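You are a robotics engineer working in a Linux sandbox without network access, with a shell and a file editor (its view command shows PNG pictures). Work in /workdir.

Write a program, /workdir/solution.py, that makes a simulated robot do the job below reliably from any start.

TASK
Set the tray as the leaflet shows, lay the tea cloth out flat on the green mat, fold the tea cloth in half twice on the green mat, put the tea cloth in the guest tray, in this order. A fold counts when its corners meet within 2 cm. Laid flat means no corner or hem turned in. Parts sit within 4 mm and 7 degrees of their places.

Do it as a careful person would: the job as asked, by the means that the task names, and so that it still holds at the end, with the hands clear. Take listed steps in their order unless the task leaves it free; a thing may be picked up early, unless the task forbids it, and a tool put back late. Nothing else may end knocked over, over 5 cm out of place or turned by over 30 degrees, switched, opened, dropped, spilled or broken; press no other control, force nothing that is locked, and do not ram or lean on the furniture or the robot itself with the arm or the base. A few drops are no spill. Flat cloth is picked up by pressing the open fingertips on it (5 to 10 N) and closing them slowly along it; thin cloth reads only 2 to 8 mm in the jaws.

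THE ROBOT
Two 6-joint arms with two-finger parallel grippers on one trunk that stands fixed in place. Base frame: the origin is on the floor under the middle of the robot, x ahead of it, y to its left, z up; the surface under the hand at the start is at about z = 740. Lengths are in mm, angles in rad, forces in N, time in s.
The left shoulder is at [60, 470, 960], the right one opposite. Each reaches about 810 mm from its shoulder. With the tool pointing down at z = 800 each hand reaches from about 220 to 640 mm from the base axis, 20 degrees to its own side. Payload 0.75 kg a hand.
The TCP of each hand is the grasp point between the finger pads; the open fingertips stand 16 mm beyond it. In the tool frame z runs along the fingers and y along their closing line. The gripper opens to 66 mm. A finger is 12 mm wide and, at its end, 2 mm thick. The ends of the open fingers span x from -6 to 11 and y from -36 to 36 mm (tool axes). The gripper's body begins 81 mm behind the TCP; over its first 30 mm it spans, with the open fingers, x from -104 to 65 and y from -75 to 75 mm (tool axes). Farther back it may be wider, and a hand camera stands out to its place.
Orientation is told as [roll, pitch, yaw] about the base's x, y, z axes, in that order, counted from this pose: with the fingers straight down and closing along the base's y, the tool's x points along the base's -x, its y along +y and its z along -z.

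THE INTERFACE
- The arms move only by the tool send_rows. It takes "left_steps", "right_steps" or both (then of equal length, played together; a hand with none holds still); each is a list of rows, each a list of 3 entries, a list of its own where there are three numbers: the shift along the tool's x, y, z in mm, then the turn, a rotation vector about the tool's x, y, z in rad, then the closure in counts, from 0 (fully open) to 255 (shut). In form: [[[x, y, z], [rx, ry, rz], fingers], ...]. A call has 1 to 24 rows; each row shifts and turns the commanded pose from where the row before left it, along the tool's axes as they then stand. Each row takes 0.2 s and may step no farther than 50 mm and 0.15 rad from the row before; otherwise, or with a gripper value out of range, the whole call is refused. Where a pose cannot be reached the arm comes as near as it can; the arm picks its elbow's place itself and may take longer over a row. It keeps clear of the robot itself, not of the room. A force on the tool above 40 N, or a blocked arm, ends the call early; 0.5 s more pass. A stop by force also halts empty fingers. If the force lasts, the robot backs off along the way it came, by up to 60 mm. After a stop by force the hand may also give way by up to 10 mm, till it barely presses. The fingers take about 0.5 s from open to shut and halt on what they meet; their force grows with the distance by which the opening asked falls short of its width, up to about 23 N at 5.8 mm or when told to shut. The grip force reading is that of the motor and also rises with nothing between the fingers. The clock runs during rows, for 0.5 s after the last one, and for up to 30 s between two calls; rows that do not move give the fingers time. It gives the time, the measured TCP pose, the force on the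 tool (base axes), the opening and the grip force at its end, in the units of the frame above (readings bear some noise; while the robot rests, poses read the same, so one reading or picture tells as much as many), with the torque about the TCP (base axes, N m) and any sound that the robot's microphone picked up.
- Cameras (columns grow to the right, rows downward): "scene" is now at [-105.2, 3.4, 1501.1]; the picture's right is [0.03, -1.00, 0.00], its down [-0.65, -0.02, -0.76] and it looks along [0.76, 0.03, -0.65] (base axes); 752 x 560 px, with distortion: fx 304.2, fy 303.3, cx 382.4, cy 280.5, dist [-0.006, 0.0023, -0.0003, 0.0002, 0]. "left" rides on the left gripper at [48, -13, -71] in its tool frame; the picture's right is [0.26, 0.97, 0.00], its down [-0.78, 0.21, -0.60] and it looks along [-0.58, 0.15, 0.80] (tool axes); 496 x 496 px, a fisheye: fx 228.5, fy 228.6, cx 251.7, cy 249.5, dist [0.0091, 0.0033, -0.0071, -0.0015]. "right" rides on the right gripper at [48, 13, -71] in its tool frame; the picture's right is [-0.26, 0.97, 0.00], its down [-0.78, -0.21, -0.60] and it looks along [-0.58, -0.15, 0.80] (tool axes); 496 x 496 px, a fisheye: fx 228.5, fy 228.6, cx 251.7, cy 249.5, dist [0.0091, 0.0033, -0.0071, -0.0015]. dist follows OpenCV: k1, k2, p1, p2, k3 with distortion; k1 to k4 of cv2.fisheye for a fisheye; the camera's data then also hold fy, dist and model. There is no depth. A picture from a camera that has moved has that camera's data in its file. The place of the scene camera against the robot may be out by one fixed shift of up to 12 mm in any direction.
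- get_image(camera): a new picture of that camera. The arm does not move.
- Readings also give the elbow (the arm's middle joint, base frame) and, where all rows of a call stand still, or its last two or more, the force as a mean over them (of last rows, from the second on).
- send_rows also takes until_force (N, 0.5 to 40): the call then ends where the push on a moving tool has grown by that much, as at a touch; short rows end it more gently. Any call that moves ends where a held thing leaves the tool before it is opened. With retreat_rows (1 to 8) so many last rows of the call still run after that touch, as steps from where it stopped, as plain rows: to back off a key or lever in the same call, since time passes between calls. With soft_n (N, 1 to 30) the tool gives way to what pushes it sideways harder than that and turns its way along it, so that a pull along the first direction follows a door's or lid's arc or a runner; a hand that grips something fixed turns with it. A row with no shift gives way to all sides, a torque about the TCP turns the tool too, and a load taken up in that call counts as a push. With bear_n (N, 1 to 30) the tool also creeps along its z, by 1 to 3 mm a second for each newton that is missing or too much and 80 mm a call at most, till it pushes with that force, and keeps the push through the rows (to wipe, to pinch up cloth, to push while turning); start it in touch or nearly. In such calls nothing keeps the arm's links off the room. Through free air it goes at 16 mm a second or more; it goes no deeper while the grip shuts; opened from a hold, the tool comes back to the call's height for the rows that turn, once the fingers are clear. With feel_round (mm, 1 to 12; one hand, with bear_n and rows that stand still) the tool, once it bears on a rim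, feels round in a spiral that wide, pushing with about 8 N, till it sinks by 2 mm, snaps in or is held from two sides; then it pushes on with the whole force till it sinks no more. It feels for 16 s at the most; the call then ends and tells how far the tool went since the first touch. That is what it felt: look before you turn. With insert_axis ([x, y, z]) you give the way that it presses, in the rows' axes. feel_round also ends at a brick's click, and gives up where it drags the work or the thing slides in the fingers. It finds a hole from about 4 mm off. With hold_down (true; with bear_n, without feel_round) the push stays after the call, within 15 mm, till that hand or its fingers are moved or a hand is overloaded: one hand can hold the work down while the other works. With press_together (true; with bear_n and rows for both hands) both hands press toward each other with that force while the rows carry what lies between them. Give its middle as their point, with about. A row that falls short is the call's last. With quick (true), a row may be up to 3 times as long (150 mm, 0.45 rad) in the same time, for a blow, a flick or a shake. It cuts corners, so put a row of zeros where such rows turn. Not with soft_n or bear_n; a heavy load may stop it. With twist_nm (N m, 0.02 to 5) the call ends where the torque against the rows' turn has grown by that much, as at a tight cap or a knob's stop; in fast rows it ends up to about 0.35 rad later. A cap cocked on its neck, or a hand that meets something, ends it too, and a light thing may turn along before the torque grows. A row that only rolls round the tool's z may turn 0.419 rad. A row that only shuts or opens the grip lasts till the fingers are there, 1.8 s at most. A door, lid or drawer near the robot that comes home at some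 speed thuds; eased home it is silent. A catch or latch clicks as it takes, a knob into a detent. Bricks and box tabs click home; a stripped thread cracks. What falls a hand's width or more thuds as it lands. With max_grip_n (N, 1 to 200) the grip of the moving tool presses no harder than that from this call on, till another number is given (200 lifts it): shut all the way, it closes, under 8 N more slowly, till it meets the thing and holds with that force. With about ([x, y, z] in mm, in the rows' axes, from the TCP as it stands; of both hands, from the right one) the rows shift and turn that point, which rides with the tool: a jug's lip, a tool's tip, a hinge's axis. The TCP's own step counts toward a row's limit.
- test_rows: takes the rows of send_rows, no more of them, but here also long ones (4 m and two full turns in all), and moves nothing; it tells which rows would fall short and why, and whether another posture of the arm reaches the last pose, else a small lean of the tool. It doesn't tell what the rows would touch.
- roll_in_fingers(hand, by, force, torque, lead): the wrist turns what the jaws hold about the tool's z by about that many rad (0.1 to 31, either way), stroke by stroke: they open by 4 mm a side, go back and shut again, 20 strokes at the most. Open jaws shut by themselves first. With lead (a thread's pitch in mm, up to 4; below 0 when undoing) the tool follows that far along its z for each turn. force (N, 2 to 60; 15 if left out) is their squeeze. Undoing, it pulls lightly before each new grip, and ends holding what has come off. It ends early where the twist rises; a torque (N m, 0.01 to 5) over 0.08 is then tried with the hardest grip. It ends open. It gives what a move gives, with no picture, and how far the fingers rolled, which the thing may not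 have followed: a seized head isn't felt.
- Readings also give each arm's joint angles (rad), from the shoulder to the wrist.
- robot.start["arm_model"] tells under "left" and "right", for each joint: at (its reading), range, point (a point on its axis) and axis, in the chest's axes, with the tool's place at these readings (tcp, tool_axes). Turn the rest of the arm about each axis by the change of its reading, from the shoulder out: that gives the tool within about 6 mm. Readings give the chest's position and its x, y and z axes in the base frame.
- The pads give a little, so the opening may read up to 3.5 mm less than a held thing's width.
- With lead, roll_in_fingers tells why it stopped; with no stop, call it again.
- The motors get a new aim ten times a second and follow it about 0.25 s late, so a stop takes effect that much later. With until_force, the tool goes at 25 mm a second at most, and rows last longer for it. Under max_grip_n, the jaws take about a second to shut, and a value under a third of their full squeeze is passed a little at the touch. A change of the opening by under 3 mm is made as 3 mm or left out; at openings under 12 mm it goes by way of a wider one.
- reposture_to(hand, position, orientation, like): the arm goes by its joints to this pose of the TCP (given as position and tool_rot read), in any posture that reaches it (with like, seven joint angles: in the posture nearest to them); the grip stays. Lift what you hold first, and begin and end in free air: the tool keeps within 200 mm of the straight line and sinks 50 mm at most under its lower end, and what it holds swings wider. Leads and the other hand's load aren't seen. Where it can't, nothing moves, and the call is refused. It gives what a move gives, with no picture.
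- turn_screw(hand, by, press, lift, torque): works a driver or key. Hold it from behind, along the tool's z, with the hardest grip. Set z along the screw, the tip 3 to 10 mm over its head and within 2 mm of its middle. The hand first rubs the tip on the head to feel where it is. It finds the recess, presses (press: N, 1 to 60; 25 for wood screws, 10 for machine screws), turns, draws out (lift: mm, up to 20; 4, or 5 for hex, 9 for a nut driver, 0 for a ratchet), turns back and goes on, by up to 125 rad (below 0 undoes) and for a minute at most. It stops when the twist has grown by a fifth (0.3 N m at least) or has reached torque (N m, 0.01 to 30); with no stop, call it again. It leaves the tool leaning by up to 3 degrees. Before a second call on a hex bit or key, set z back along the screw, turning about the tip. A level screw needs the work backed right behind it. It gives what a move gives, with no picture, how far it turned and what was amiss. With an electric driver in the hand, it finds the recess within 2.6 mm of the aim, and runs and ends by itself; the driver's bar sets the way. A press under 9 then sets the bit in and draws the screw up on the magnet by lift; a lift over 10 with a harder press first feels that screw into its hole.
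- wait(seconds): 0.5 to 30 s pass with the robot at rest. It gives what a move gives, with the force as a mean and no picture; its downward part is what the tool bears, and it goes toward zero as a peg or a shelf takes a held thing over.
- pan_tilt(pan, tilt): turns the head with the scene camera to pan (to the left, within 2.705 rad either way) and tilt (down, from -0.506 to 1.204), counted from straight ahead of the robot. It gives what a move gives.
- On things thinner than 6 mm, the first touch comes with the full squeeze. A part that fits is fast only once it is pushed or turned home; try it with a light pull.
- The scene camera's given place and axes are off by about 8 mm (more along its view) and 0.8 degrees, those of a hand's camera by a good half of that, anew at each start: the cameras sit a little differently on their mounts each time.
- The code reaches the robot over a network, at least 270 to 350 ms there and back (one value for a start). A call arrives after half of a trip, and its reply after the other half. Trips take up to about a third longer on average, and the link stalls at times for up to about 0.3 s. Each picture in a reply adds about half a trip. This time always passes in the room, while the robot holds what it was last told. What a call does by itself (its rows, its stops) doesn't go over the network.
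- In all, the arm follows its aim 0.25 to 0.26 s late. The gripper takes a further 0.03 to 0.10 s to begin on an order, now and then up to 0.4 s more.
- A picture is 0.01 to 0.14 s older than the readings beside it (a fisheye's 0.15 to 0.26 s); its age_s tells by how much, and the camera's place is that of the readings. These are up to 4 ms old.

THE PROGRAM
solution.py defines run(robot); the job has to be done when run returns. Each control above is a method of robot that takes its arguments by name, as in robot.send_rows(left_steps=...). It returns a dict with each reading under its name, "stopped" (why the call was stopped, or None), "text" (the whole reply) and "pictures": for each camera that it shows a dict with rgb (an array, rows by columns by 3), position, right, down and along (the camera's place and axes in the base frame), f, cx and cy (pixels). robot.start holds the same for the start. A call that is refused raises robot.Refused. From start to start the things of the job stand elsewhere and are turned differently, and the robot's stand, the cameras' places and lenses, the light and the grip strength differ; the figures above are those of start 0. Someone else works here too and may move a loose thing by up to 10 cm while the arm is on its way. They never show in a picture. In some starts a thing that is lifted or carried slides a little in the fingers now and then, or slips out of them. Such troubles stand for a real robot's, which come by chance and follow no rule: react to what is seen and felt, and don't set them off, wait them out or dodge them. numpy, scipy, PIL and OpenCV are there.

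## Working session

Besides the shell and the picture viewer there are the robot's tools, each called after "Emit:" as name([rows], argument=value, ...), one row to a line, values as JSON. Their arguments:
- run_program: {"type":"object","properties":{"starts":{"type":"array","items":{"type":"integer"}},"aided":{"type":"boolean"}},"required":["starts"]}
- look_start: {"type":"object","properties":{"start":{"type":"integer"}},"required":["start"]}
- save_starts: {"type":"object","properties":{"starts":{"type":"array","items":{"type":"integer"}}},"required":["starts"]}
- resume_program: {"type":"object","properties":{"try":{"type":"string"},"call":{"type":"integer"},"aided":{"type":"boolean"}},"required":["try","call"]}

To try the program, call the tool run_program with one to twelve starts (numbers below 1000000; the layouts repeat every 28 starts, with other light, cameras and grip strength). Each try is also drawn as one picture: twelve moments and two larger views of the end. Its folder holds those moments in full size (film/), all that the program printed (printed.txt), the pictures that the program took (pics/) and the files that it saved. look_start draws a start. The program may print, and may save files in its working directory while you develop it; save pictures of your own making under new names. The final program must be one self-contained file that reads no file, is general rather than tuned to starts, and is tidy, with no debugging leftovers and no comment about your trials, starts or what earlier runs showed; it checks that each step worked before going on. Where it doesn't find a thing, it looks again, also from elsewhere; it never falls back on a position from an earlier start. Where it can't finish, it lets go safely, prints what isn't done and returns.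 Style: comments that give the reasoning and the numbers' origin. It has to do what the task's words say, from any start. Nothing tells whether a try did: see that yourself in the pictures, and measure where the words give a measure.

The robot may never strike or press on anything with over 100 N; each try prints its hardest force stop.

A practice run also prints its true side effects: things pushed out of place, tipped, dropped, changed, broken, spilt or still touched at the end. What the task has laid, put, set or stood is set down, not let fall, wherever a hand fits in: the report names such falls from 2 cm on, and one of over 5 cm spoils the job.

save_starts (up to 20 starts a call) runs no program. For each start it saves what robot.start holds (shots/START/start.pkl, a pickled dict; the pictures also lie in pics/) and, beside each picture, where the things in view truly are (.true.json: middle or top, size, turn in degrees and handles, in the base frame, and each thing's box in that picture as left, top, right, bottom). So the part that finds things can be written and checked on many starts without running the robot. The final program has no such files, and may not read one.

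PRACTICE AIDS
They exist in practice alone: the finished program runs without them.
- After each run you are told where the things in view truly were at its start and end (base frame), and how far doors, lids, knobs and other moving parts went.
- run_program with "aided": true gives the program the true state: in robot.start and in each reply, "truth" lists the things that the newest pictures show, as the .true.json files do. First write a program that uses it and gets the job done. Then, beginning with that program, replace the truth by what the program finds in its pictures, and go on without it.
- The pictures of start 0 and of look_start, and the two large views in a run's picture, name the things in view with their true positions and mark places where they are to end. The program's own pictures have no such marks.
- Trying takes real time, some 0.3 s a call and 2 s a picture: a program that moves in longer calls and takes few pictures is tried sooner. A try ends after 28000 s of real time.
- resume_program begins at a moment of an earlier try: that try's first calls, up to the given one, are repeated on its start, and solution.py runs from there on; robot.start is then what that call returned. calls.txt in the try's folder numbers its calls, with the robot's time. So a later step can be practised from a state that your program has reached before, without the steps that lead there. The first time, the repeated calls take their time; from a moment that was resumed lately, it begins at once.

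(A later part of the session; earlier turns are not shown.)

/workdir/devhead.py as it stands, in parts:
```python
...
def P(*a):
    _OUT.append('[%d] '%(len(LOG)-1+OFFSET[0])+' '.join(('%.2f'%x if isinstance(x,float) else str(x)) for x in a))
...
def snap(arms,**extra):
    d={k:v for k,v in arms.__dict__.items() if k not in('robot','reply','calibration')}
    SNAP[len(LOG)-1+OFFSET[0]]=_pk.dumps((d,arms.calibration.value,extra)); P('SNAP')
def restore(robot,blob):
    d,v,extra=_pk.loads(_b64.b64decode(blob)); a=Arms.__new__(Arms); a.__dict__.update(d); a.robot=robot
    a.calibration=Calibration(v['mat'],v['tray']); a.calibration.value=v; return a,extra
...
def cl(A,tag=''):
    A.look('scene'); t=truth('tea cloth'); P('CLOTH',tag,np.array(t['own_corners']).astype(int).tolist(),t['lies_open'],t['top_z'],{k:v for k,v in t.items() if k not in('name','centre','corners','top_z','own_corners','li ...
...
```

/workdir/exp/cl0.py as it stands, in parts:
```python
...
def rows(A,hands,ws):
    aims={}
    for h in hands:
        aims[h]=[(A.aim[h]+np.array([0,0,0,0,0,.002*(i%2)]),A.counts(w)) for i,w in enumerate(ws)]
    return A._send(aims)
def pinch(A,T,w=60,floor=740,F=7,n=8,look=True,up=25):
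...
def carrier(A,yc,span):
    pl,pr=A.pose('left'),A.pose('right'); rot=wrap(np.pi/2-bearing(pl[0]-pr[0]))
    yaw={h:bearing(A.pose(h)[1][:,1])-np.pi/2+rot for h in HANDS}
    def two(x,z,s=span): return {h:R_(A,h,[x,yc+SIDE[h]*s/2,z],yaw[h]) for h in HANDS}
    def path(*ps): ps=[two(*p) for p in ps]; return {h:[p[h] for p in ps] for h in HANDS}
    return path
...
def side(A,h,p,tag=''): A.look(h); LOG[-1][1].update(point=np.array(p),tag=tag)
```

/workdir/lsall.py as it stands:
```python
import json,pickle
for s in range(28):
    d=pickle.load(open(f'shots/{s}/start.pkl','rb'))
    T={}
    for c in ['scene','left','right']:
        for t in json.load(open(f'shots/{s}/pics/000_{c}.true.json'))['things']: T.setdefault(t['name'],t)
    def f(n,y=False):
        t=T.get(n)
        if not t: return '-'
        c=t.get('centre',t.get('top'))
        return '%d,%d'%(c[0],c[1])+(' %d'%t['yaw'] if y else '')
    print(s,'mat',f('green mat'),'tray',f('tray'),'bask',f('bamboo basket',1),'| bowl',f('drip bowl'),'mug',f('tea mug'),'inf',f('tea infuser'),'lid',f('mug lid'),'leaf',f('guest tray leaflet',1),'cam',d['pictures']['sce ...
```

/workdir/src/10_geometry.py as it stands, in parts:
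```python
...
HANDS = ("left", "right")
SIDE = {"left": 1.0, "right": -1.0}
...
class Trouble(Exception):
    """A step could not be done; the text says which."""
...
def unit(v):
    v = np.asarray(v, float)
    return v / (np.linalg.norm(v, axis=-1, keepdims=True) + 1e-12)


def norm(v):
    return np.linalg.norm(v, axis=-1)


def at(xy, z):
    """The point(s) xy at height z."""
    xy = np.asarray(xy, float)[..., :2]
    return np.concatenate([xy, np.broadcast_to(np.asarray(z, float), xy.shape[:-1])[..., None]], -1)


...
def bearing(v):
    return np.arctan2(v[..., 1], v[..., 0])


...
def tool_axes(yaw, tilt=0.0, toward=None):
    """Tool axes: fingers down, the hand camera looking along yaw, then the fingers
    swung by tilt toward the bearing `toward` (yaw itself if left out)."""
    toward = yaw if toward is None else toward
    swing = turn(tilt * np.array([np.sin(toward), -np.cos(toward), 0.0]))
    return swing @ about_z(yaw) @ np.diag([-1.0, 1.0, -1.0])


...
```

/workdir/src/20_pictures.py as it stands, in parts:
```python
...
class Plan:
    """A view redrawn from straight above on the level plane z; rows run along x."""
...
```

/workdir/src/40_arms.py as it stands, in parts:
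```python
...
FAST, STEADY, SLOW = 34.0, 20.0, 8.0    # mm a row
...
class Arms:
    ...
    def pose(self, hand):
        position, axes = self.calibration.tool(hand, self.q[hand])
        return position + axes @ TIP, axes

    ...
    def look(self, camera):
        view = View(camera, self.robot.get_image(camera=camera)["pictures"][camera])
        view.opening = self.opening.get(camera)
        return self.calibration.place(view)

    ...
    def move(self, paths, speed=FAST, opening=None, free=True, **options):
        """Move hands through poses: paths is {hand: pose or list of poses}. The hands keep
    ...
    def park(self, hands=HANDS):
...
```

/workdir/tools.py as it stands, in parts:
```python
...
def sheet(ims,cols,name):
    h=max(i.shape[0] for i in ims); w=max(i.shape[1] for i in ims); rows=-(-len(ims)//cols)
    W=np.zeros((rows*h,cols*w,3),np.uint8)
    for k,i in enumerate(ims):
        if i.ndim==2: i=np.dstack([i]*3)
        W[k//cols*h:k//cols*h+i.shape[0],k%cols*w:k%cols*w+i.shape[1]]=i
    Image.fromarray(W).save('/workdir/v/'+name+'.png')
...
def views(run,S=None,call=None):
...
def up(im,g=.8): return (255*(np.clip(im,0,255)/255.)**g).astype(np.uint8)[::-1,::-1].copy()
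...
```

```bash
cd /workdir && cat devhead.py mk.py exp/cl0.py show.py tools.py dev.py
```

```text
# ---- dev harness
import pickle as _pk, sys as _sys, time as _time, traceback as _tb, base64 as _b64
np.set_printoptions(precision=1,suppress=True,linewidth=220)
LOG=[]; _OUT=[]
def P(*a):
    _OUT.append('[%d] '%(len(LOG)-1+OFFSET[0])+' '.join(('%.2f'%x if isinstance(x,float) else str(x)) for x in a))
OFFSET=[0]
class Rec:
    def __init__(s,robot): s._r=robot; s.start=robot.start; s.Refused=robot.Refused; LOG.append(('start',None,robot.start))
    def __getattr__(s,n):
        def f(**k):
            r=getattr(s._r,n)(**k); LOG.append((n,k,r))
            if r.get('stopped'): P('STOP',r['stopped'][:110])
            for l in r['text'].split('\n'):
                if 'reach' in l or 'sound' in l or 'short' in l: P('TEXT',l[:160])
            return r
        return f
def truth(name,arms=None):
    for n,k,r in LOG[::-1]:
        for t in r.get('truth') or []:
            if t['name']==name: return t
def tomine(arms,p):
    m=np.array(truth('green mat')['top'],float); p=np.array(p,float)
    return at(world(arms.calibration.value['mat'],p[...,:2]-m[:2]),p[...,2])
SNAP={}
def snap(arms,**extra):
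    d={k:v for k,v in arms.__dict__.items() if k not in('robot','reply','calibration')}
    SNAP[len(LOG)-1+OFFSET[0]]=_pk.dumps((d,arms.calibration.value,extra)); P('SNAP')
def restore(robot,blob):
    d,v,extra=_pk.loads(_b64.b64decode(blob)); a=Arms.__new__(Arms); a.__dict__.update(d); a.robot=robot
    a.calibration=Calibration(v['mat'],v['tray']); a.calibration.value=v; return a,extra
def harness(f):
    def go(robot):
        t=_time.time()
        try: f(Rec(robot))
        except Exception: P(_tb.format_exc()); print(_tb.format_exc()[-300:])
        finally:
            P('real',_time.time()-t); open('out.txt','w').write('\n'.join(_OUT)+'\n'); _pk.dump(LOG,open('log.pkl','wb')); _pk.dump(SNAP,open('snap.pkl','wb'))
    return go
def cl(A,tag=''):
    A.look('scene'); t=truth('tea cloth'); P('CLOTH',tag,np.array(t['own_corners']).astype(int).tolist(),t['lies_open'],t['top_z'],{k:v for k,v in t.items() if k not in('name','centre','corners','top_z','own_corners','lies_open')}); return tomine(A,t['own_corners'])
def err(A,h,pose,tag=''): p,R=A.pose(h); P(tag,h,'err',p-pose[0],np.degrees(turn_of(R@pose[1].T)),'F',A.force[h],'w',A.opening[h],A.reply[h+'_grasp_force'],A.reply['time'])
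"mk.py exp.py [run call]: dev build"
import sys,pickle,base64,glob; from dev import build
s=build()+open('devhead.py').read()
if len(sys.argv)>2:
    sn=pickle.load(open(f'runs/{sys.argv[2]}/snap.pkl','rb')); s+='OFFSET[0]=%s\nBLOB=%r\n'%(sys.argv[3],base64.b64encode(sn[int(sys.argv[3])]))
s+=open(sys.argv[1]).read(); compile(s,'s','exec'); open('solution.py','w').write(s)
def lean_pose(A,h,p,yaw,least=0.):
    "tilt about the closing line only"
    p=np.array(p,float); out=bearing(p-SHOULDER[h])
    if abs(wrap(yaw-out))>np.pi/2: yaw+=np.pi
    for tilt in np.arange(least,1.2,.04):
        pose=p,tool_axes(yaw,tilt); q=A.joints(h,pose)
        if q is not None and q[2]>.56: return pose
def rows(A,hands,ws):
    aims={}
    for h in hands:
        aims[h]=[(A.aim[h]+np.array([0,0,0,0,0,.002*(i%2)]),A.counts(w)) for i,w in enumerate(ws)]
    return A._send(aims)
def pinch(A,T,w=60,floor=740,F=7,n=8,look=True,up=25):
    "T: {hand:(xy,yaw)}"
    base={h:lean_pose(A,h,at(xy,floor),yaw) for h,(xy,yaw) in T.items()}
    ps=lambda h,dz:(base[h][0]+UP*dz,base[h][1])
    hi=lambda h,dz:ps(h,dz) if A.joints(h,ps(h,dz)) is not None else A.reaching(h,ps(h,dz)[0],bearing(-base[h][1][:,0]),most=1.3)
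    A.move({h:[hi(h,110),ps(h,45)] for h in T},opening=w)
    dz={h:-1. for h in T}
    A.move({h:ps(h,dz[h]) for h in T},SLOW,free=False)
    for k in range(3):
        aims={}
        for h in T:
            f=A.force[h][2]; P(' press',h,A.pose(h)[0]-base[h][0],A.force[h])
            if abs(f-F)>2:
                p,R=forward(h,A.aim[h])[:2]; aims[h]=[(inverse(h,p+UP*np.clip((f-F)/2,-4,4),R),A.closure[h])]
        if not aims: break
        A._send(aims)
    if look: [A.look(h) for h in T]
    rows(A,list(T),list(np.linspace(w,14,n+1)[1:])); A.grip(list(T),[0,0])
    for h in T: err(A,h,ps(h,0),' shut')
    if look: [A.look(h) for h in T]
    A.move({h:ps(h,up) for h in T},SLOW)
    for h in T: err(A,h,ps(h,up),' up')
    return {h:A.opening[h]>.5 for h in T}
def R_(A,h,p,yaw=None): return A.reaching(h,np.array(p,float),yaw,most=1.4)
def carrier(A,yc,span):
    pl,pr=A.pose('left'),A.pose('right'); rot=wrap(np.pi/2-bearing(pl[0]-pr[0]))
    yaw={h:bearing(A.pose(h)[1][:,1])-np.pi/2+rot for h in HANDS}
    def two(x,z,s=span): return {h:R_(A,h,[x,yc+SIDE[h]*s/2,z],yaw[h]) for h in HANDS}
    def path(*ps): ps=[two(*p) for p in ps]; return {h:[p[h] for p in ps] for h in HANDS}
    return path
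def release(A,hands=HANDS,w=30):
    A.grip(hands,[w]); A.move({h:(A.pose(h)[0]-A.pose(h)[1][:,2]*60,A.pose(h)[1]) for h in hands},12); A.park(hands)
def closeup(A,h,xy,z=830,yaw=None,w=None):
    out=bearing(np.array(xy)-SHOULDER[h][:2]) if yaw is None else yaw
    A.move({h:R_(A,h,at(np.array(xy)+heading(out)*45,z),out)},opening=w); v=A.look(h); LOG[-1][1]['centre']=np.array(xy); return v
def slide(A,h,a,b,F=3,floor=741,yaw=None,w=0):
    a,b=np.array(a,float),np.array(b,float)
    R=R_(A,h,at(max((a,b),key=lambda p:norm(p-SHOULDER[h][:2])),780),yaw)[1]
    A.move({h:[(at(a,800),R),(at(a,765),R)]},opening=w)
    z=floor-F/2+1
    A.move({h:(at(a,z),R)},SLOW,free=False); P(' touch',A.pose(h)[0]-at(a,740),A.force[h])
    A.move({h:(at(b,z),R)},6,free=False); P(' slid',A.pose(h)[0]-at(b,740),A.force[h])
    A.move({h:(at(b,790),R)},12)
def side(A,h,p,tag=''): A.look(h); LOG[-1][1].update(point=np.array(p),tag=tag)
"show.py [run prefix] k=v...: out.txt and pictures of the (last) run"
import sys,glob,os; from tools import *
a=[x for x in sys.argv[1:] if '=' not in x]; kw={k:eval(v) for k,v in (x.split('=',1) for x in sys.argv[1:] if '=' in x)}
run=a[0] if a else os.path.basename(sorted(glob.glob('runs/*'))[-1])
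d=glob.glob(f'runs/{run}*')[0]; print(d); print(open(d+'/out.txt').read()[-6000:])
if os.path.exists('v/a.png'): os.remove('v/a.png')
print(sides(run,**kw) if kw.pop('side',0) else plans(run,**kw) if kw.pop('plan',0) else pics(run,**{'scale':.8,'gamma':.8,**kw}))
import numpy as np, cv2, pickle, glob, json
from PIL import Image
def load(run):
    return pickle.load(open(glob.glob(f'/workdir/runs/{run}*/log.pkl')[0],'rb'))
def project(c,P):
    P=np.asarray(P,float)-c['position']
    x,y,z=P@c['right'],P@c['down'],P@c['along']; k=c['dist']
    if c['model']=='fisheye':
        r=np.hypot(x,y)+1e-9; t=np.arctan2(r,z); t2=t*t
        s=t*(1+t2*(k[0]+t2*(k[1]+t2*(k[2]+t2*k[3]))))/r; u,v=x*s,y*s
    else:
        a,b=x/z,y/z; r2=a*a+b*b; s=1+r2*(k[0]+r2*(k[1]+r2*k[4]))
        u=a*s+2*k[2]*a*b+k[3]*(r2+2*a*a); v=b*s+k[2]*(r2+2*b*b)+2*k[3]*a*b
    return np.stack([c['cx']+c['f']*u,c['cy']+c['fy']*v],-1)
def plane(c,o,ex,ey,w,h,interp=cv2.INTER_CUBIC):
    i,j=np.meshgrid(np.arange(w)-w/2,np.arange(h)-h/2)
    uv=project(c,np.array(o)+i[...,None]*np.array(ex)+j[...,None]*np.array(ey)).astype(np.float32)
    return cv2.remap(c['rgb'],uv[...,0],uv[...,1],interp)
def lookat(c,P,span=100,n=400):
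    d=np.array(P)-c['position']; d/=np.linalg.norm(d); ex=np.cross(d,[0,0,1.]); ex/=np.linalg.norm(ex); ey=np.cross(d,ex)
    return plane(c,P,ex*span/n,ey*span/n,n,n)
def sheet(ims,cols,name):
    h=max(i.shape[0] for i in ims); w=max(i.shape[1] for i in ims); rows=-(-len(ims)//cols)
    W=np.zeros((rows*h,cols*w,3),np.uint8)
    for k,i in enumerate(ims):
        if i.ndim==2: i=np.dstack([i]*3)
        W[k//cols*h:k//cols*h+i.shape[0],k%cols*w:k%cols*w+i.shape[1]]=i
    Image.fromarray(W).save('/workdir/v/'+name+'.png')
def pics(run,cams=None,first=0,cols=4,name='a',scale=1.0,gamma=1.0):
    L=load(run); ims=[]; idx=[]
    for i,(n,k,r) in enumerate(L):
        if i>=first and n=='get_image' and (cams is None or k['camera'] in cams):
            im=r['pictures'][k['camera']]['rgb']
            if k['camera']=='scene': im=im[32:528,128:624]
            im=(255*(im/255.)**gamma).astype(np.uint8)
            im=cv2.resize(im,None,fx=scale,fy=scale,interpolation=cv2.INTER_AREA); cv2.putText(im,str(i),(5,20),0,.6,(255,255,0),2); ims.append(im); idx.append(i)
    sheet(ims,cols,name); return idx
def views(run,S=None,call=None):
    "calibrated Views of a run: {index:View}, calibration"
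    import dev
    S=S or dev.ns(); d=glob.glob(f'/workdir/runs/{run}*')[0]; sn=pickle.load(open(d+'/snap.pkl','rb'))
    v=pickle.loads(sn[call or max(sn)])[1]; c=S.Calibration(v['mat'],v['tray']); c.value=v; out={}; op={'left':66,'right':66}
    for i,(n,k,r) in enumerate(load(run)):
        for h in op: op[h]=r.get(h+'_grip_width',op[h])
        if n=='get_image':
            w=S.View(k['camera'],r['pictures'][k['camera']]); w.opening=op.get(k['camera']); w.truth={t['name']:t for t in r.get('truth') or []}; out[i]=c.place(w)
    return out,c,S
def up(im,g=.8): return (255*(np.clip(im,0,255)/255.)**g).astype(np.uint8)[::-1,::-1].copy()
def plans(run,size=160,scale=.4,cols=4,z=742,first=0,marks=True,cams=('left','right')):
    V,c,S=views(run); L=load(run); ims=[]; C=None
    for i,v in V.items():
        t=v.truth
        if 'green mat' in t: m=t['green mat']['top'][:2]
        if i<first or 'centre' not in L[i][1]: continue
        sz=L[i][1].get('size',size); sc=scale*sz/size
        p=S.Plan(v,L[i][1]['centre'],sz,z,sc); im=up(p.image,.7); n=im.shape[0]-1
        if marks and 'tea cloth' in t:
            C=np.array(t['tea cloth']['own_corners']); C[:,:2]=S.world(c.value['mat'],C[:,:2]-m)
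            for k,q in enumerate(C):
                w=v.on_plane(v.project(q),z); r,cc=(w[:2]-p.origin)/sc; cv2.circle(im,(int(n-cc),int(n-r)),4,[(255,0,0),(255,255,0),(0,255,255),(255,0,255)][k],1)
        cv2.putText(im,str(i),(5,20),0,.6,(255,255,0),2); ims.append(im)
    sheet(ims,cols,'a')
def sides(run,cols=6,first=0,span=130,n=300):
    V,c,S=views(run); L=load(run); ims=[]
    for i,v in V.items():
        if i<first or 'point' not in L[i][1]: continue
        Pp=np.array(L[i][1]['point'],float); d=S.unit(Pp-v.position); ex=S.unit(np.cross(d,[0,0,1.])); ey=np.cross(d,ex)
        g=(np.mgrid[:n,:n]-n/2)*span/n
        im=up(v.colours(Pp+g[1][...,None]*ex+g[0][...,None]*ey),.6)[::-1,::-1].copy()
        cv2.putText(im,str(i)+' '+L[i][1].get('tag',''),(5,20),0,.5,(255,255,0),1); ims.append(im)
    sheet(ims,cols,'a')
import sys,glob,pickle,numpy as np
def build(mods=None):
    fs=sorted(glob.glob('/workdir/src/*.py'))
    return ''.join(open(f).read() for f in fs if mods is None or int(f.split('/')[-1][:2])<=mods)
def ns(mods=None):
    import types
    m=types.ModuleType('sol'); sys.modules['sol']=m; exec(compile(build(mods),'sol','exec'),m.__dict__); return m
```

```bash
cd /workdir && for f in e7 e8 e9 e10 e11 e13; do echo "### $f"; tail -n +1 exp/$f.py | grep -v '^ *$' | awk '/@harness/{p=1} p' ; done; ls runs; python3 lsall.py
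```

```text
### e7
@harness
def run(robot):
    A,_=restore(robot,BLOB); h='left'; m=A.calibration.value['mat']
    C=cl(A); c=C[1]; d=unit((C.mean(0)-c)[:2])
    pinch(A,{h:(c[:2]+d*45,bearing(d))},floor=745,up=50); cl(A)
    p,R=A.pose(h); to=np.array([345,70.])
    A.move({h:[(at(to,790),R),(at(to,750),R)]},12); A.grip([h],[50]); A.move({h:(at(to,900),R)}); A.look(h); A.park([h]); C=cl(A); snap(A)
### e8
@harness
def run(robot):
    A,_=restore(robot,BLOB); h='right'; m=A.calibration.value['mat']
    C=cl(A); c=C[1]; d=unit((C.mean(0)-c)[:2])
    pinch(A,{h:(c[:2]+d*35,bearing(d))},up=15); cl(A)
    p,R=A.pose(h); to=np.array([400,-225.])
    A.move({h:[(at(to,752),R)]},12); cl(A); A.grip([h],[50]); A.move({h:(at(to,900),R)}); A.look(h); A.move({h:R_(A,h,[400,-120,1000],1.2)}); A.look(h); A.park([h]); C=cl(A); snap(A)
### e9
@harness
def run(robot):
    A,_=restore(robot,BLOB); m=A.calibration.value['mat']
    C=cl(A)[:,:2]; a,b=C[0],C[1]
    da=unit(unit(b-a)+unit(C[3]-a)); db=unit(C[3]-b)
    print(pinch(A,{'left':(a+da*35,bearing(da)),'right':(b+db*35,bearing(db))},up=30)); cl(A)
    pl,pr=A.pose('left'),A.pose('right'); span=norm(pl[0]-pr[0]); rot=wrap(np.pi/2-bearing(pl[0]-pr[0])); P('span',span,rot)
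    yaw={h:bearing(-A.pose(h)[1][:,0])+rot for h in HANDS}; P(yaw)
    def two(x,z,s=span): return {h:R_(A,h,[x,m[1]+SIDE[h]*s/2,z],yaw[h]) for h in HANDS}
    def path(*ps): ps=[two(*p) for p in ps]; return {h:[p[h] for p in ps] for h in HANDS}
    A.move(path((330,880),(300,1060)),STEADY); cl(A); snap(A,yaw=yaw,span=span); P(A.force,A.opening)
    A.move(path((225,1050),(225,900)),STEADY); cl(A); P(A.force,A.opening)
    A.move(path((300,830),(420,790)),14); cl(A)
    A.move(path((540,765),(575,750)),14); cl(A); P(A.force,A.opening)
    A.grip(HANDS,[40]); A.move({h:(A.pose(h)[0]-A.pose(h)[1][:,2]*80,A.pose(h)[1]) for h in HANDS},STEADY); A.park(); cl(A); snap(A)
### e10
@harness
def run(robot):
    A,_=restore(robot,BLOB); m=A.calibration.value['mat']
    A.move({'right':R_(A,'right',[500,-130,900],.6)},opening=66); A.look('right'); A.move({'right':R_(A,'right',[500,-100,980],.6)}); A.look('right')
    A.park(['right'])
    C=cl(A)[:,:2]; a,b=C[3],C[2]
    for w,ins in ((30,18),(40,24),(50,30)):
      da=unit([1,-1]); db=unit([1,1])
      ok=pinch(A,{'left':(a+da*ins,bearing(da)),'right':(b+db*ins,bearing(db))},w=w,up=30); cl(A)
      if all(ok.values()): break
    snap(A)
### e11
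@harness
def run(robot):
    A,_=restore(robot,BLOB); m=A.calibration.value['mat']
    span=norm(A.pose('left')[0]-A.pose('right')[0]); P(span)
    path=carrier(A,m[1],span)
    A.move(path((440,900),(590,1060)),STEADY); cl(A)
    A.move(path((610,1040),(540,990),(335,775),(305,748)),14); cl(A); P(A.force,A.opening)
    release(A); C=cl(A)[:,:2]; snap(A)
    a,b=C[3],C[2]; w,ins=30,18
    da=unit([1,-1]); db=unit([1,1])
    ok=pinch(A,{'left':(a+da*ins,bearing(da)),'right':(b+db*ins,bearing(db))},w=w,up=20,look=False); snap(A)
    pl,pr=A.pose('left')[0],A.pose('right')[0]
    path=carrier(A,(pl[1]+pr[1])/2,norm(pl-pr)); x0=(pl[0]+pr[0])/2; x1=(C[0,0]+C[1,0])/2-8
    A.move(path(*[(x0+(x1-x0)*s,z) for s,z in ((.12,800),(.35,850),(.5,860),(.65,850),(.88,795),(1,758))]),14); cl(A); [A.look(h) for h in HANDS]; snap(A)
    release(A); cl(A); snap(A)
### e13
@harness
def run(robot):
    A,_=restore(robot,BLOB); m=A.calibration.value['mat']; h='right'
    C=cl(A)[:,:2]
    # shift the cloth so that its near right corner is well on the mat
    slide(A,h,C[2]+[150,60],C[2]+[215,70],F=5); A.park([h]); C=cl(A)[:,:2]
    slide(A,h,C[2]+[8,6],C[2]+[8.5,6],F=7); A.move({h:R_(A,h,[330,-330,850],0)}); C=cl(A)[:,:2]
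    A.move({'left':(at(C[2]+[-25,165],770),tool_axes(-1.5,.45))},opening=66)
    for w,ins,rot in ((26,20,0),(30,18,0),(40,28,0),(36,12,np.pi/2),(36,18,-np.pi/4)):
        c=cl(A,str((w,ins,rot)))[2,:2]; d=unit(unit(C[1]-C[2])+unit(C[0]-C[1])); g=c+d*ins
        if rot==-np.pi/4: g=c+unit(C[1]-C[2])*10+unit(C[0]-C[1])*12
        ok=pinch(A,{h:(g,bearing(d)+rot)},w=w,look=False,up=5); side(A,'left',at(g,760),'shut %d %d %.1f'%(w,ins,rot)); cl(A)
        p,R=A.pose(h); A.move({h:(at(p,800)+[25,0,0],R)},12); side(A,'left',at(g,780),'up'); cl(A)
        A.move({h:(at(p,748),R)},12); A.grip([h],[30]); A.move({h:(at(p,850),R)},12); side(A,'left',at(g,760),'free')
    cl(A); A.park(); snap(A)
003_start0
004_start0
005_start0
005_start1
005_start14
005_start20
005_start22
005_start7
006_start14
007_start14
008_start14
009_start14
010_start14
011_start14
012_start14
013_start14
014_start14
015_start14
016_start14
017_start14
018_start14
019_start14
020_start14
020_start20
020_start3
021_start14
021_start20
021_start3
022_start14
022_start20
022_start3
0 mat 465,30 tray 413,-300 bask 418,321 -102 | bowl 538,494 mug 589,247 inf 747,346 lid 633,352 leaf - cam [-105.    3. 1501.] 304.2 []
1 mat 465,-70 tray 413,-400 bask 386,236 -86 | bowl 536,140 mug 731,277 inf 547,336 lid 690,407 leaf - cam [-134.  -12. 1467.] 321.8 []
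2 mat 415,80 tray 363,-250 bask 368,294 -87 | bowl 573,312 mug 638,443 inf 712,342 lid 548,469 leaf - cam [-121.    7. 1479.] 321.6 []
3 mat 465,-70 tray 413,-400 bask 369,230 -85 | bowl 553,397 mug 676,148 inf 548,145 lid 628,264 leaf - cam [-108.   -2. 1496.] 302.3 []
4 mat 465,-70 tray 413,-400 bask 385,255 -96 | bowl 659,155 mug 549,310 inf 487,432 lid 682,267 leaf 794,-163 -89 cam [-112.  -16. 1492.] 313.9 []
5 mat 465,-70 tray 413,-400 bask 374,207 -87 | bowl 585,190 mug 694,234 inf 677,322 lid 451,430 leaf - cam [-112.   -6. 1491.] 366.6 []
6 mat 465,30 tray 413,-300 bask 383,272 -105 | bowl 599,381 mug 684,438 inf 620,255 lid 545,245 leaf - cam [-120.    8. 1480.] 395.6 []
7 mat 515,-70 tray 463,-400 bask - | bowl 593,142 mug 664,329 inf 692,202 lid 588,232 leaf - cam [-131.    2. 1468.] 292.1 []
8 mat 465,-70 tray 413,-400 bask 382,160 -75 | bowl 688,400 mug 639,197 inf 722,298 lid 509,395 leaf - cam [-111.   -5. 1491.] 393.4 []
9 mat 465,30 tray 413,-300 bask 378,328 -86 | bowl 526,368 mug 691,249 inf 639,360 lid 521,493 leaf - cam [-127.    6. 1472.] 306.7 []
10 mat 465,30 tray 413,-300 bask 401,279 -120 | bowl 519,467 mug 593,157 inf 598,364 lid 761,400 leaf - cam [-114.    2. 1487.] 382.1 []
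11 mat 465,-70 tray 413,-400 bask 394,220 -99 | bowl 723,344 mug 667,259 inf 546,242 lid 548,343 leaf 690,-36 -94 cam [-122.  -22. 1480.] 331.0 []
12 mat 465,-70 tray 413,-400 bask 373,202 -86 | bowl 565,144 mug 646,233 inf 653,365 lid 536,233 leaf - cam [-127.   -6. 1472.] 379.2 []
13 mat 465,-70 tray 413,-400 bask 379,234 -86 | bowl 574,242 mug 583,157 inf 699,277 lid 551,337 leaf - cam [-128.    2. 1471.] 364.6 []
14 mat 465,-70 tray 413,-400 bask 394,307 -87 | bowl 545,394 mug 604,204 inf 726,281 lid 609,306 leaf - cam [-110.   -7. 1494.] 378.0 []
15 mat 415,-120 tray 363,-450 bask 348,253 -90 | bowl 635,261 mug 575,130 inf 479,59 lid 546,344 leaf - cam [-125.  -14. 1475.] 351.3 []
16 mat 465,30 tray 413,-300 bask 390,286 -88 | bowl 581,385 mug 623,260 inf 754,381 lid 689,485 leaf - cam [-111.   17. 1493.] 338.9 []
17 mat 465,-20 tray 413,-350 bask 387,272 -102 | bowl 535,477 mug 664,272 inf 578,272 lid 695,392 leaf - cam [-115.  -13. 1487.] 316.8 []
18 mat 465,30 tray 413,-300 bask 399,380 -72 | bowl 587,402 mug 741,437 inf 753,345 lid 627,505 leaf - cam [-118.   10. 1482.] 391.3 []
19 mat 465,-70 tray 413,-400 bask 368,185 -88 | bowl 602,161 mug 501,351 inf 739,307 lid 628,263 leaf - cam [-110.  -10. 1493.] 330.8 []
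20 mat 465,-70 tray 413,-400 bask 394,311 -93 | bowl 555,184 mug 654,319 inf 678,207 lid 576,417 leaf - cam [-121.  -12. 1479.] 300.5 []
21 mat 465,-70 tray 413,-400 bask 380,235 -94 | bowl 590,265 mug 434,447 inf 701,355 lid 588,360 leaf - cam [-113.   -7. 1489.] 296.6 []
22 mat 465,30 tray 413,-300 bask 363,362 -88 | bowl 605,271 mug 740,322 inf 618,445 lid 527,377 leaf - cam [-131.   15. 1470.] 290.5 []
23 mat 415,-170 tray 363,-500 bask 356,79 -87 | bowl 554,92 mug 648,218 inf 456,314 lid 652,97 leaf 696,-227 -89 cam [-126.   -7. 1474.] 326.0 []
24 mat 465,-70 tray 413,-400 bask 383,172 -97 | bowl 728,397 mug 568,178 inf 677,295 lid 553,284 leaf - cam [-118.   -7. 1482.] 354.3 []
25 mat 415,-120 tray 363,-450 bask 348,158 -90 | bowl 509,240 mug 536,127 inf 650,199 lid 432,384 leaf 768,-175 -98 cam [-133.   -8. 1467.] 332.4 []
26 mat 465,-70 tray 413,-400 bask 367,235 -90 | bowl 605,430 mug 540,234 inf 593,332 lid 712,299 leaf - cam [-106.    5. 1499.] 334.3 []
27 mat 465,-70 tray 413,-400 bask 422,222 -107 | bowl 600,258 mug 645,146 inf 709,364 lid 606,349 leaf - cam [-116.  -25. 1489.] 295.6 []
```

View /workdir/start0/pics/000_scene.png

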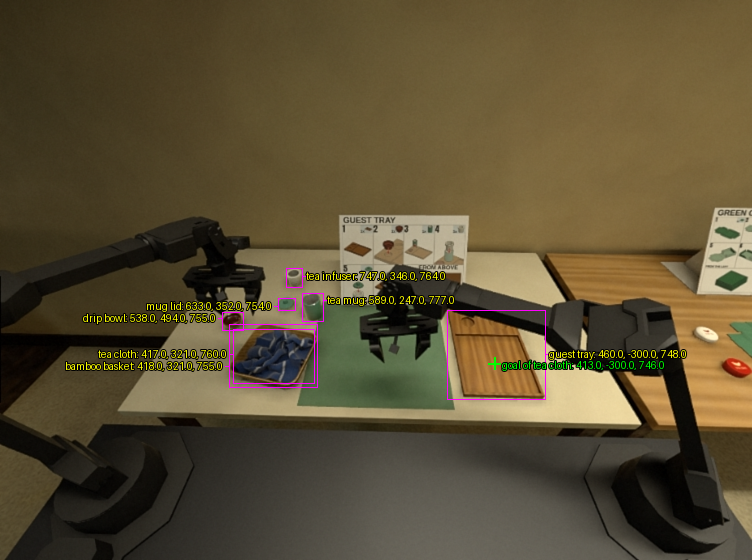

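```bash
cd /workdir && cat runs/014*/out.txt | cut -c1-220; cat > t1.py <<'E'
from tools import *
ims=[]
for run in ('006','013','014','017'):
    V,c,S=views(run)
    sc=[i for i,v in V.items() if v.name=='scene']
    for i in ([sc[-1]] if run!='017' else sc[2:3]):
        p=S.Plan(V[i],(450,60),(500,760),745,1.0); ims.append(up(p.image,.7))
sheet(ims,2,'a')
E
python3 t1.py
```

```text
[78] CLOTH  [[297, 294, 780], [315, 22, 741], [438, 226, 771], [419, 350, 745]] 0.42 801.00 {}
[81]  press right [ 0.3  0.1 -0.3] [-3.  -6.2  2.8]
[82]  press right [ 0.4  0.2 -0.4] [-1.3 -3.   5.8]
[85]  shut right err [-2.4  1.9 -0.3] [ 0.2  0.  -0.1] F [-3.3 -4.8  4.5] w 2.20 26.00 143.60
[87]  up right err [-0.6 -3.4 -5.5] [-1.   0.2  0.1] F [ 0.3 -0.1 -1.8] w 2.20 25.70 145.80
[88] CLOTH  [[297, 294, 781], [317, 24, 753], [439, 219, 774], [420, 349, 745]] 0.40 801.00 {}
[91] CLOTH  [[256, -12, 741], [393, -253, 756], [407, -5, 741], [355, 115, 743]] 0.46 787.00 {}
[98] CLOTH  [[256, -12, 741], [410, -258, 741], [407, -5, 742], [354, 115, 743]] 0.49 780.00 {}
[98] SNAP
[98] real 107.79
```

View /workdir/v/a.png

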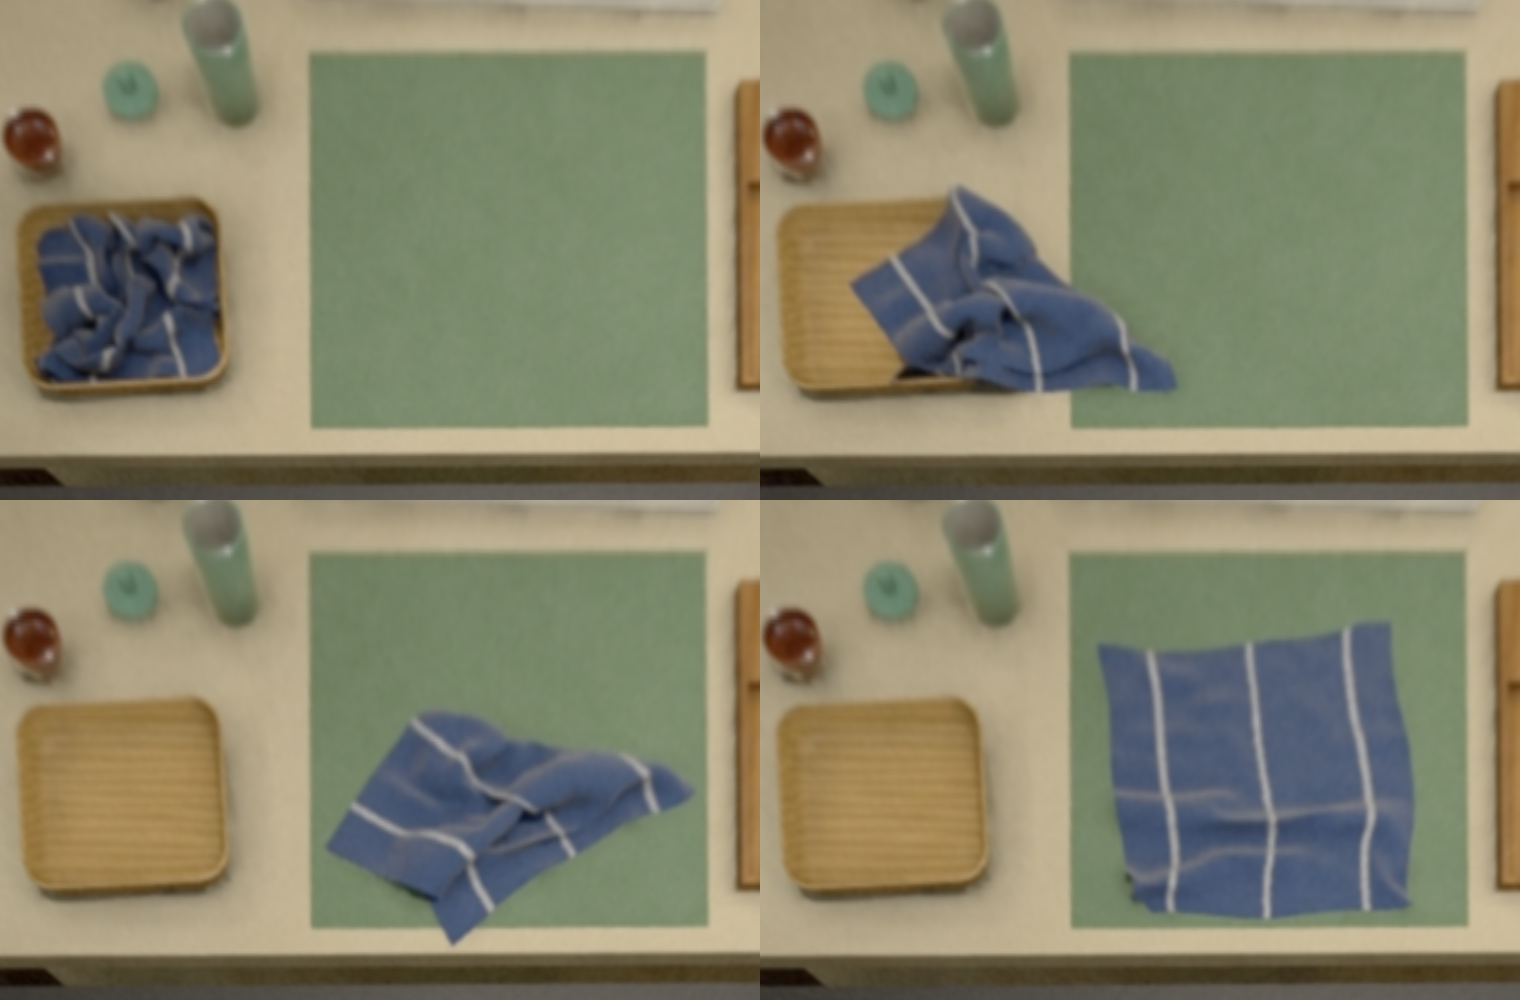

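```bash
cd /workdir && cat > exp/e17.py <<'E'
def unpinch(A,hands,F=6,w=40,floor=741,n=6):
    base={h:(at(A.pose(h)[0],floor-F/2+1),A.pose(h)[1]) for h in hands}
    A.move(base,SLOW,free=False)
    for h in hands: P(' down',h,A.pose(h)[0][2],A.force[h])
    rows(A,hands,list(np.linspace(14,w,n))+[w,w])
    for h in hands: P(' opened',h,A.pose(h)[0][2],A.force[h],A.opening[h])
    A.move({h:(at(base[h][0],800),base[h][1]) for h in hands},12)
@harness
def run(robot):
    A,_=restore(robot,BLOB); m=A.calibration.value['mat']
    C=cl(A)[:,:2]; a,b=C[0],C[1]
    n=np.array([-1,1])*unit(b-a)[::-1]
    da=unit(unit(b-a)+n); db=unit(C[3]-b)
    P(pinch(A,{'left':(a+da*22,bearing(da)),'right':(b+db*22,bearing(db))},w=30,up=30)); cl(A); snap(A)
    span=norm(A.pose('left')[0]-A.pose('right')[0]); P('span',span)
    path=carrier(A,m[1],span)
    A.move(path((420,900),(590,1070)),STEADY); cl(A); snap(A)
    A.move(path((640,1050),(600,1010),(500,900),(400,790),(360,765),(320,752)),14); cl(A); P(A.force,A.opening); snap(A)
    unpinch(A,HANDS); [A.look(h) for h in HANDS]; A.park(); C=cl(A); snap(A)
    for h,c in zip(HANDS,C[:2]):
        A.move({h:(at(c[:2]+[-25,SIDE[h]*110],775),tool_axes(-1.5*SIDE[h],.45))},opening=66); side(A,h,at(c,750),'after'); A.park([h])
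E
cat exp/cl0.py exp/e17.py > exp/cur.py; python3 mk.py exp/cur.py 014_start14 98
```

```text
(no output)
```

Emit:
resume_program(try="014_start14", call=98, aided=true)

```text
start 14: the program ran to its end; ended at 244 s after 34 calls; force stops 0; side effects: none; picture: runs/023_start14/film.png
truly, at the start (base frame, mm): drip bowl middle [545.0, 394.0, 755.0], turned 175.0 degrees; tea mug middle [604.0, 204.0, 777.0], turned -75.0 degrees; tea infuser middle [726.0, 281.0, 764.0], turned 142.0 degrees; mug lid middle [609.0, 306.0, 754.0], turned -152.0 degrees; tea cloth middle [392.0, 307.0, 760.0], its own corners [[312.0, 383.0, 750.0], [327.0, 214.0, 749.0], [462.0, 222.0, 745.0], [467.0, 399.0, 745.0]], 32% lying open; green mat top [465.0, -70.0, 740.0], turned -90.0 degrees; tray top [413.0, -400.0, 746.0], turned -90.0 degrees; bamboo basket middle [394.0, 307.0, 755.0], turned -87.0 degrees
truly, at the end (base frame, mm): drip bowl middle [545.0, 394.0, 755.0], turned 175.0 degrees; tea mug middle [604.0, 204.0, 777.0], turned -75.0 degrees; tea infuser middle [726.0, 281.0, 764.0], turned 142.0 degrees; mug lid middle [609.0, 306.0, 754.0], turned -152.0 degrees; tea cloth middle [514.0, 52.0, 751.0], its own corners [[305.0, 70.0, 747.0], [592.0, 39.0, 757.0], [566.0, 39.0, 745.0], [511.0, 97.0, 741.0]], 47% lying open; green mat top [465.0, -70.0, 740.0], turned -90.0 degrees; tray top [413.0, -400.0, 746.0], turned -90.0 degrees; guest tray middle [460.0, -400.0, 748.0], turned 180.0 degrees; bamboo basket middle [393.0, 307.0, 755.0], turned -87.0 degrees
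```

```bash
cd /workdir && python3 show.py cols=4 scale=.75 | cut -c1-200
```

```text
runs/023_start14
[99] CLOTH  [[256, -12, 741], [410, -258, 741], [407, -5, 742], [354, 115, 743]] 0.49 780.00 {}
[101]  press left [1.3 1.5 1.2] [-0.6  0.1  7.3]
[101]  press right [ 1.  -1.1  1.5] [-1.5 -1.   9.5]
[102]  press left [1.3 1.5 1.1] [-0.2  0.3  9.1]
[102]  press right [ 1.  -1.1  1.5] [-2.4 -1.1  9.4]
[103]  press left [1.3 1.5 1.1] [ 0.3  0.8 10.1]
[103]  press right [ 1.1 -1.1  1.5] [-1.9 -1.1  9.2]
[108]  shut left err [0.6 1.1 1.3] [-0.2 -0.4 -0.5] F [-0.3  0.2  4.8] w 1.90 26.00 184.90
[108]  shut right err [ 1.1 -2.1  1.6] [-0.3 -0.4 -0.4] F [0.5 0.8 6.2] w 0.00 20.60 184.90
[111]  up left err [ 0.2  3.3 -5.4] [ 0.4 -0.5 -0.3] F [ 1.   0.  -1.5] w 1.90 26.10 188.20
[111]  up right err [ 0.7 -1.5 -0.2] [-0.3 -0.1  0.1] F [-0.1 -0.2 -2. ] w 0.00 20.20 188.20
[111] {'left': True, 'right': False}
[112] CLOTH  [[255, -11, 774], [402, -259, 741], [406, -6, 742], [354, 114, 743]] 0.50 780.00 {}
[112] SNAP
[112] span 259.01
[115] CLOTH  [[575, 72, 1066], [662, 39, 832], [563, 24, 746], [566, 58, 833]] 0.14 1089.00 {}
[115] SNAP
[118] CLOTH  [[306, 73, 759], [589, 40, 756], [566, 39, 744], [512, 97, 741]] 0.46 784.00 {}
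[118] {'left': array([ 2.2, -3.1, -1.8]), 'right': array([ 2.1,  1.1, -0.8])} {'left': 1.9, 'right': 0.0}
[118] SNAP
[119]  down left 742.43 [-0.5  0.   4.8]
[119]  down right 740.41 [-1.7 -3.9 15.4]
[120]  opened left 741.73 [0.2 0.4 4.3] 40.60
[120]  opened right 740.45 [ 0.9 -4.3 14.1] 40.00
[125] CLOTH  [[305, 70, 747], [592, 39, 757], [566, 39, 745], [511, 97, 741]] 0.47 783.00 {}
[125] SNAP
[132] real 175.45

[1, 7, 8, 11, 12, 14, 17, 20, 24, 25, 27, 29, 32]
```

View /workdir/v/a.png

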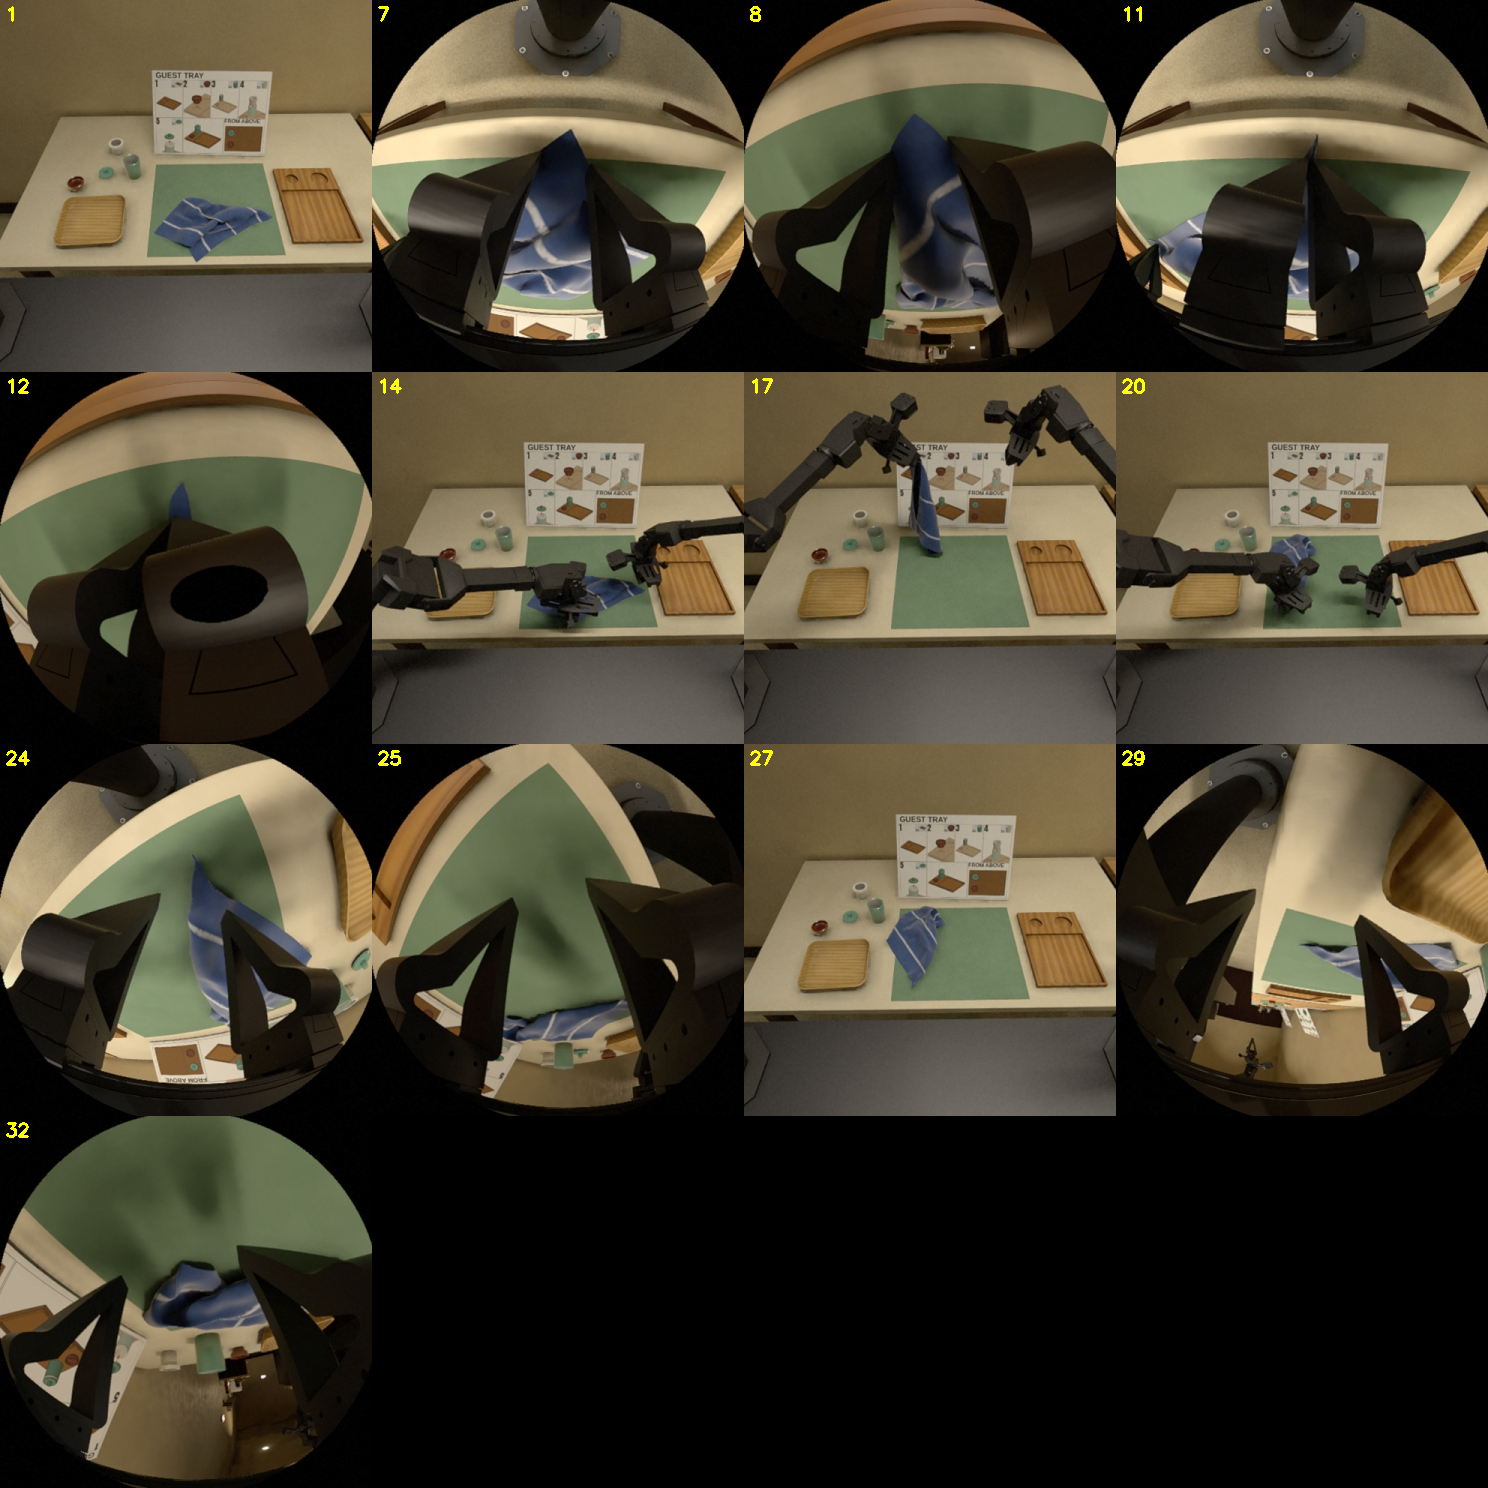

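```bash
cd /workdir && cat >> exp/cl0.py <<'E'
def unpinch(A,hands,F=6,w=40,floor=741,n=6):
    base={h:(at(A.pose(h)[0],floor-F/2+1),A.pose(h)[1]) for h in hands}
    A.move(base,SLOW,free=False)
    for h in hands: P(' down',h,A.pose(h)[0][2],A.force[h])
    rows(A,hands,list(np.linspace(14,w,n))+[w,w])
    for h in hands: P(' opened',h,A.pose(h)[0][2],A.force[h],A.opening[h])
    A.move({h:(at(base[h][0],800),base[h][1]) for h in hands},12)
def corner_pinch(A,T,tries=((40,28),(56,36),(64,44)),**k):
    "T: {hand:(corner,inward)}"
    for w,ins in tries:
        ok=pinch(A,{h:(c+d*ins,bearing(d)) for h,(c,d) in T.items()},w=w,look=False,**k); P('pinch',w,ins,ok)
        T={h:v for h,v in T.items() if not ok[h]}
        if not T: return
    raise Trouble('pinch')
E
cat > exp/e17.py <<'E'
@harness
def run(robot):
    A,_=restore(robot,BLOB); m=A.calibration.value['mat']
    C=cl(A)[:,:2]; a,b=C[0],C[1]
    n=np.array([-1,1])*unit(b-a)[::-1]
    da=unit(unit(b-a)+n); db=unit(C[3]-b)
    corner_pinch(A,{'left':(a,da),'right':(b,db)},up=30); cl(A); snap(A)
    span=norm(A.pose('left')[0]-A.pose('right')[0]); P('span',span)
    path=carrier(A,m[1],span)
    A.move(path((420,900),(590,1070)),STEADY); cl(A); snap(A)
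    A.move(path((640,1050),(600,1010),(500,900),(400,790),(360,765),(320,752)),14); cl(A); P(A.force,A.opening); snap(A)
    unpinch(A,HANDS,w=50); [A.look(h) for h in HANDS]; A.park(); C=cl(A); snap(A)
    for h,c in zip(HANDS,C[:2]):
        A.move({h:(at(c[:2]+[-25,SIDE[h]*90],790),tool_axes(1.5*SIDE[h],-.3))},opening=66); side(A,h,at(c,750),'after'); A.park([h])
E
cat exp/cl0.py exp/e17.py > exp/cur.py; python3 mk.py exp/cur.py 014_start14 98
```

```text
(no output)
```

Emit:
resume_program(try="014_start14", call=98, aided=true)

```text
start 14: the program ran to its end; ended at 244 s after 29 calls; force stops 0; side effects: none; picture: runs/024_start14/film.png
truly, at the start (base frame, mm): drip bowl middle [545.0, 394.0, 755.0], turned 175.0 degrees; tea mug middle [604.0, 204.0, 777.0], turned -75.0 degrees; tea infuser middle [726.0, 281.0, 764.0], turned 142.0 degrees; mug lid middle [609.0, 306.0, 754.0], turned -152.0 degrees; tea cloth middle [392.0, 307.0, 760.0], its own corners [[312.0, 383.0, 750.0], [327.0, 214.0, 749.0], [462.0, 222.0, 745.0], [467.0, 399.0, 745.0]], 32% lying open; green mat top [465.0, -70.0, 740.0], turned -90.0 degrees; tray top [413.0, -400.0, 746.0], turned -90.0 degrees; bamboo basket middle [394.0, 307.0, 755.0], turned -87.0 degrees
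truly, at the end (base frame, mm): drip bowl middle [545.0, 394.0, 755.0], turned 175.0 degrees; tea mug middle [604.0, 204.0, 777.0], turned -75.0 degrees; tea infuser middle [726.0, 281.0, 764.0], turned 142.0 degrees; mug lid middle [609.0, 306.0, 754.0], turned -152.0 degrees; tea cloth middle [451.0, -71.0, 742.0], its own corners [[298.0, 67.0, 742.0], [314.0, -215.0, 748.0], [592.0, -218.0, 741.0], [589.0, 83.0, 742.0]], 95% lying open; green mat top [465.0, -70.0, 740.0], turned -90.0 degrees; tray top [413.0, -400.0, 746.0], turned -90.0 degrees; guest tray middle [460.0, -400.0, 748.0], turned 180.0 degrees; bamboo basket middle [393.0, 307.0, 755.0], turned -87.0 degrees
```

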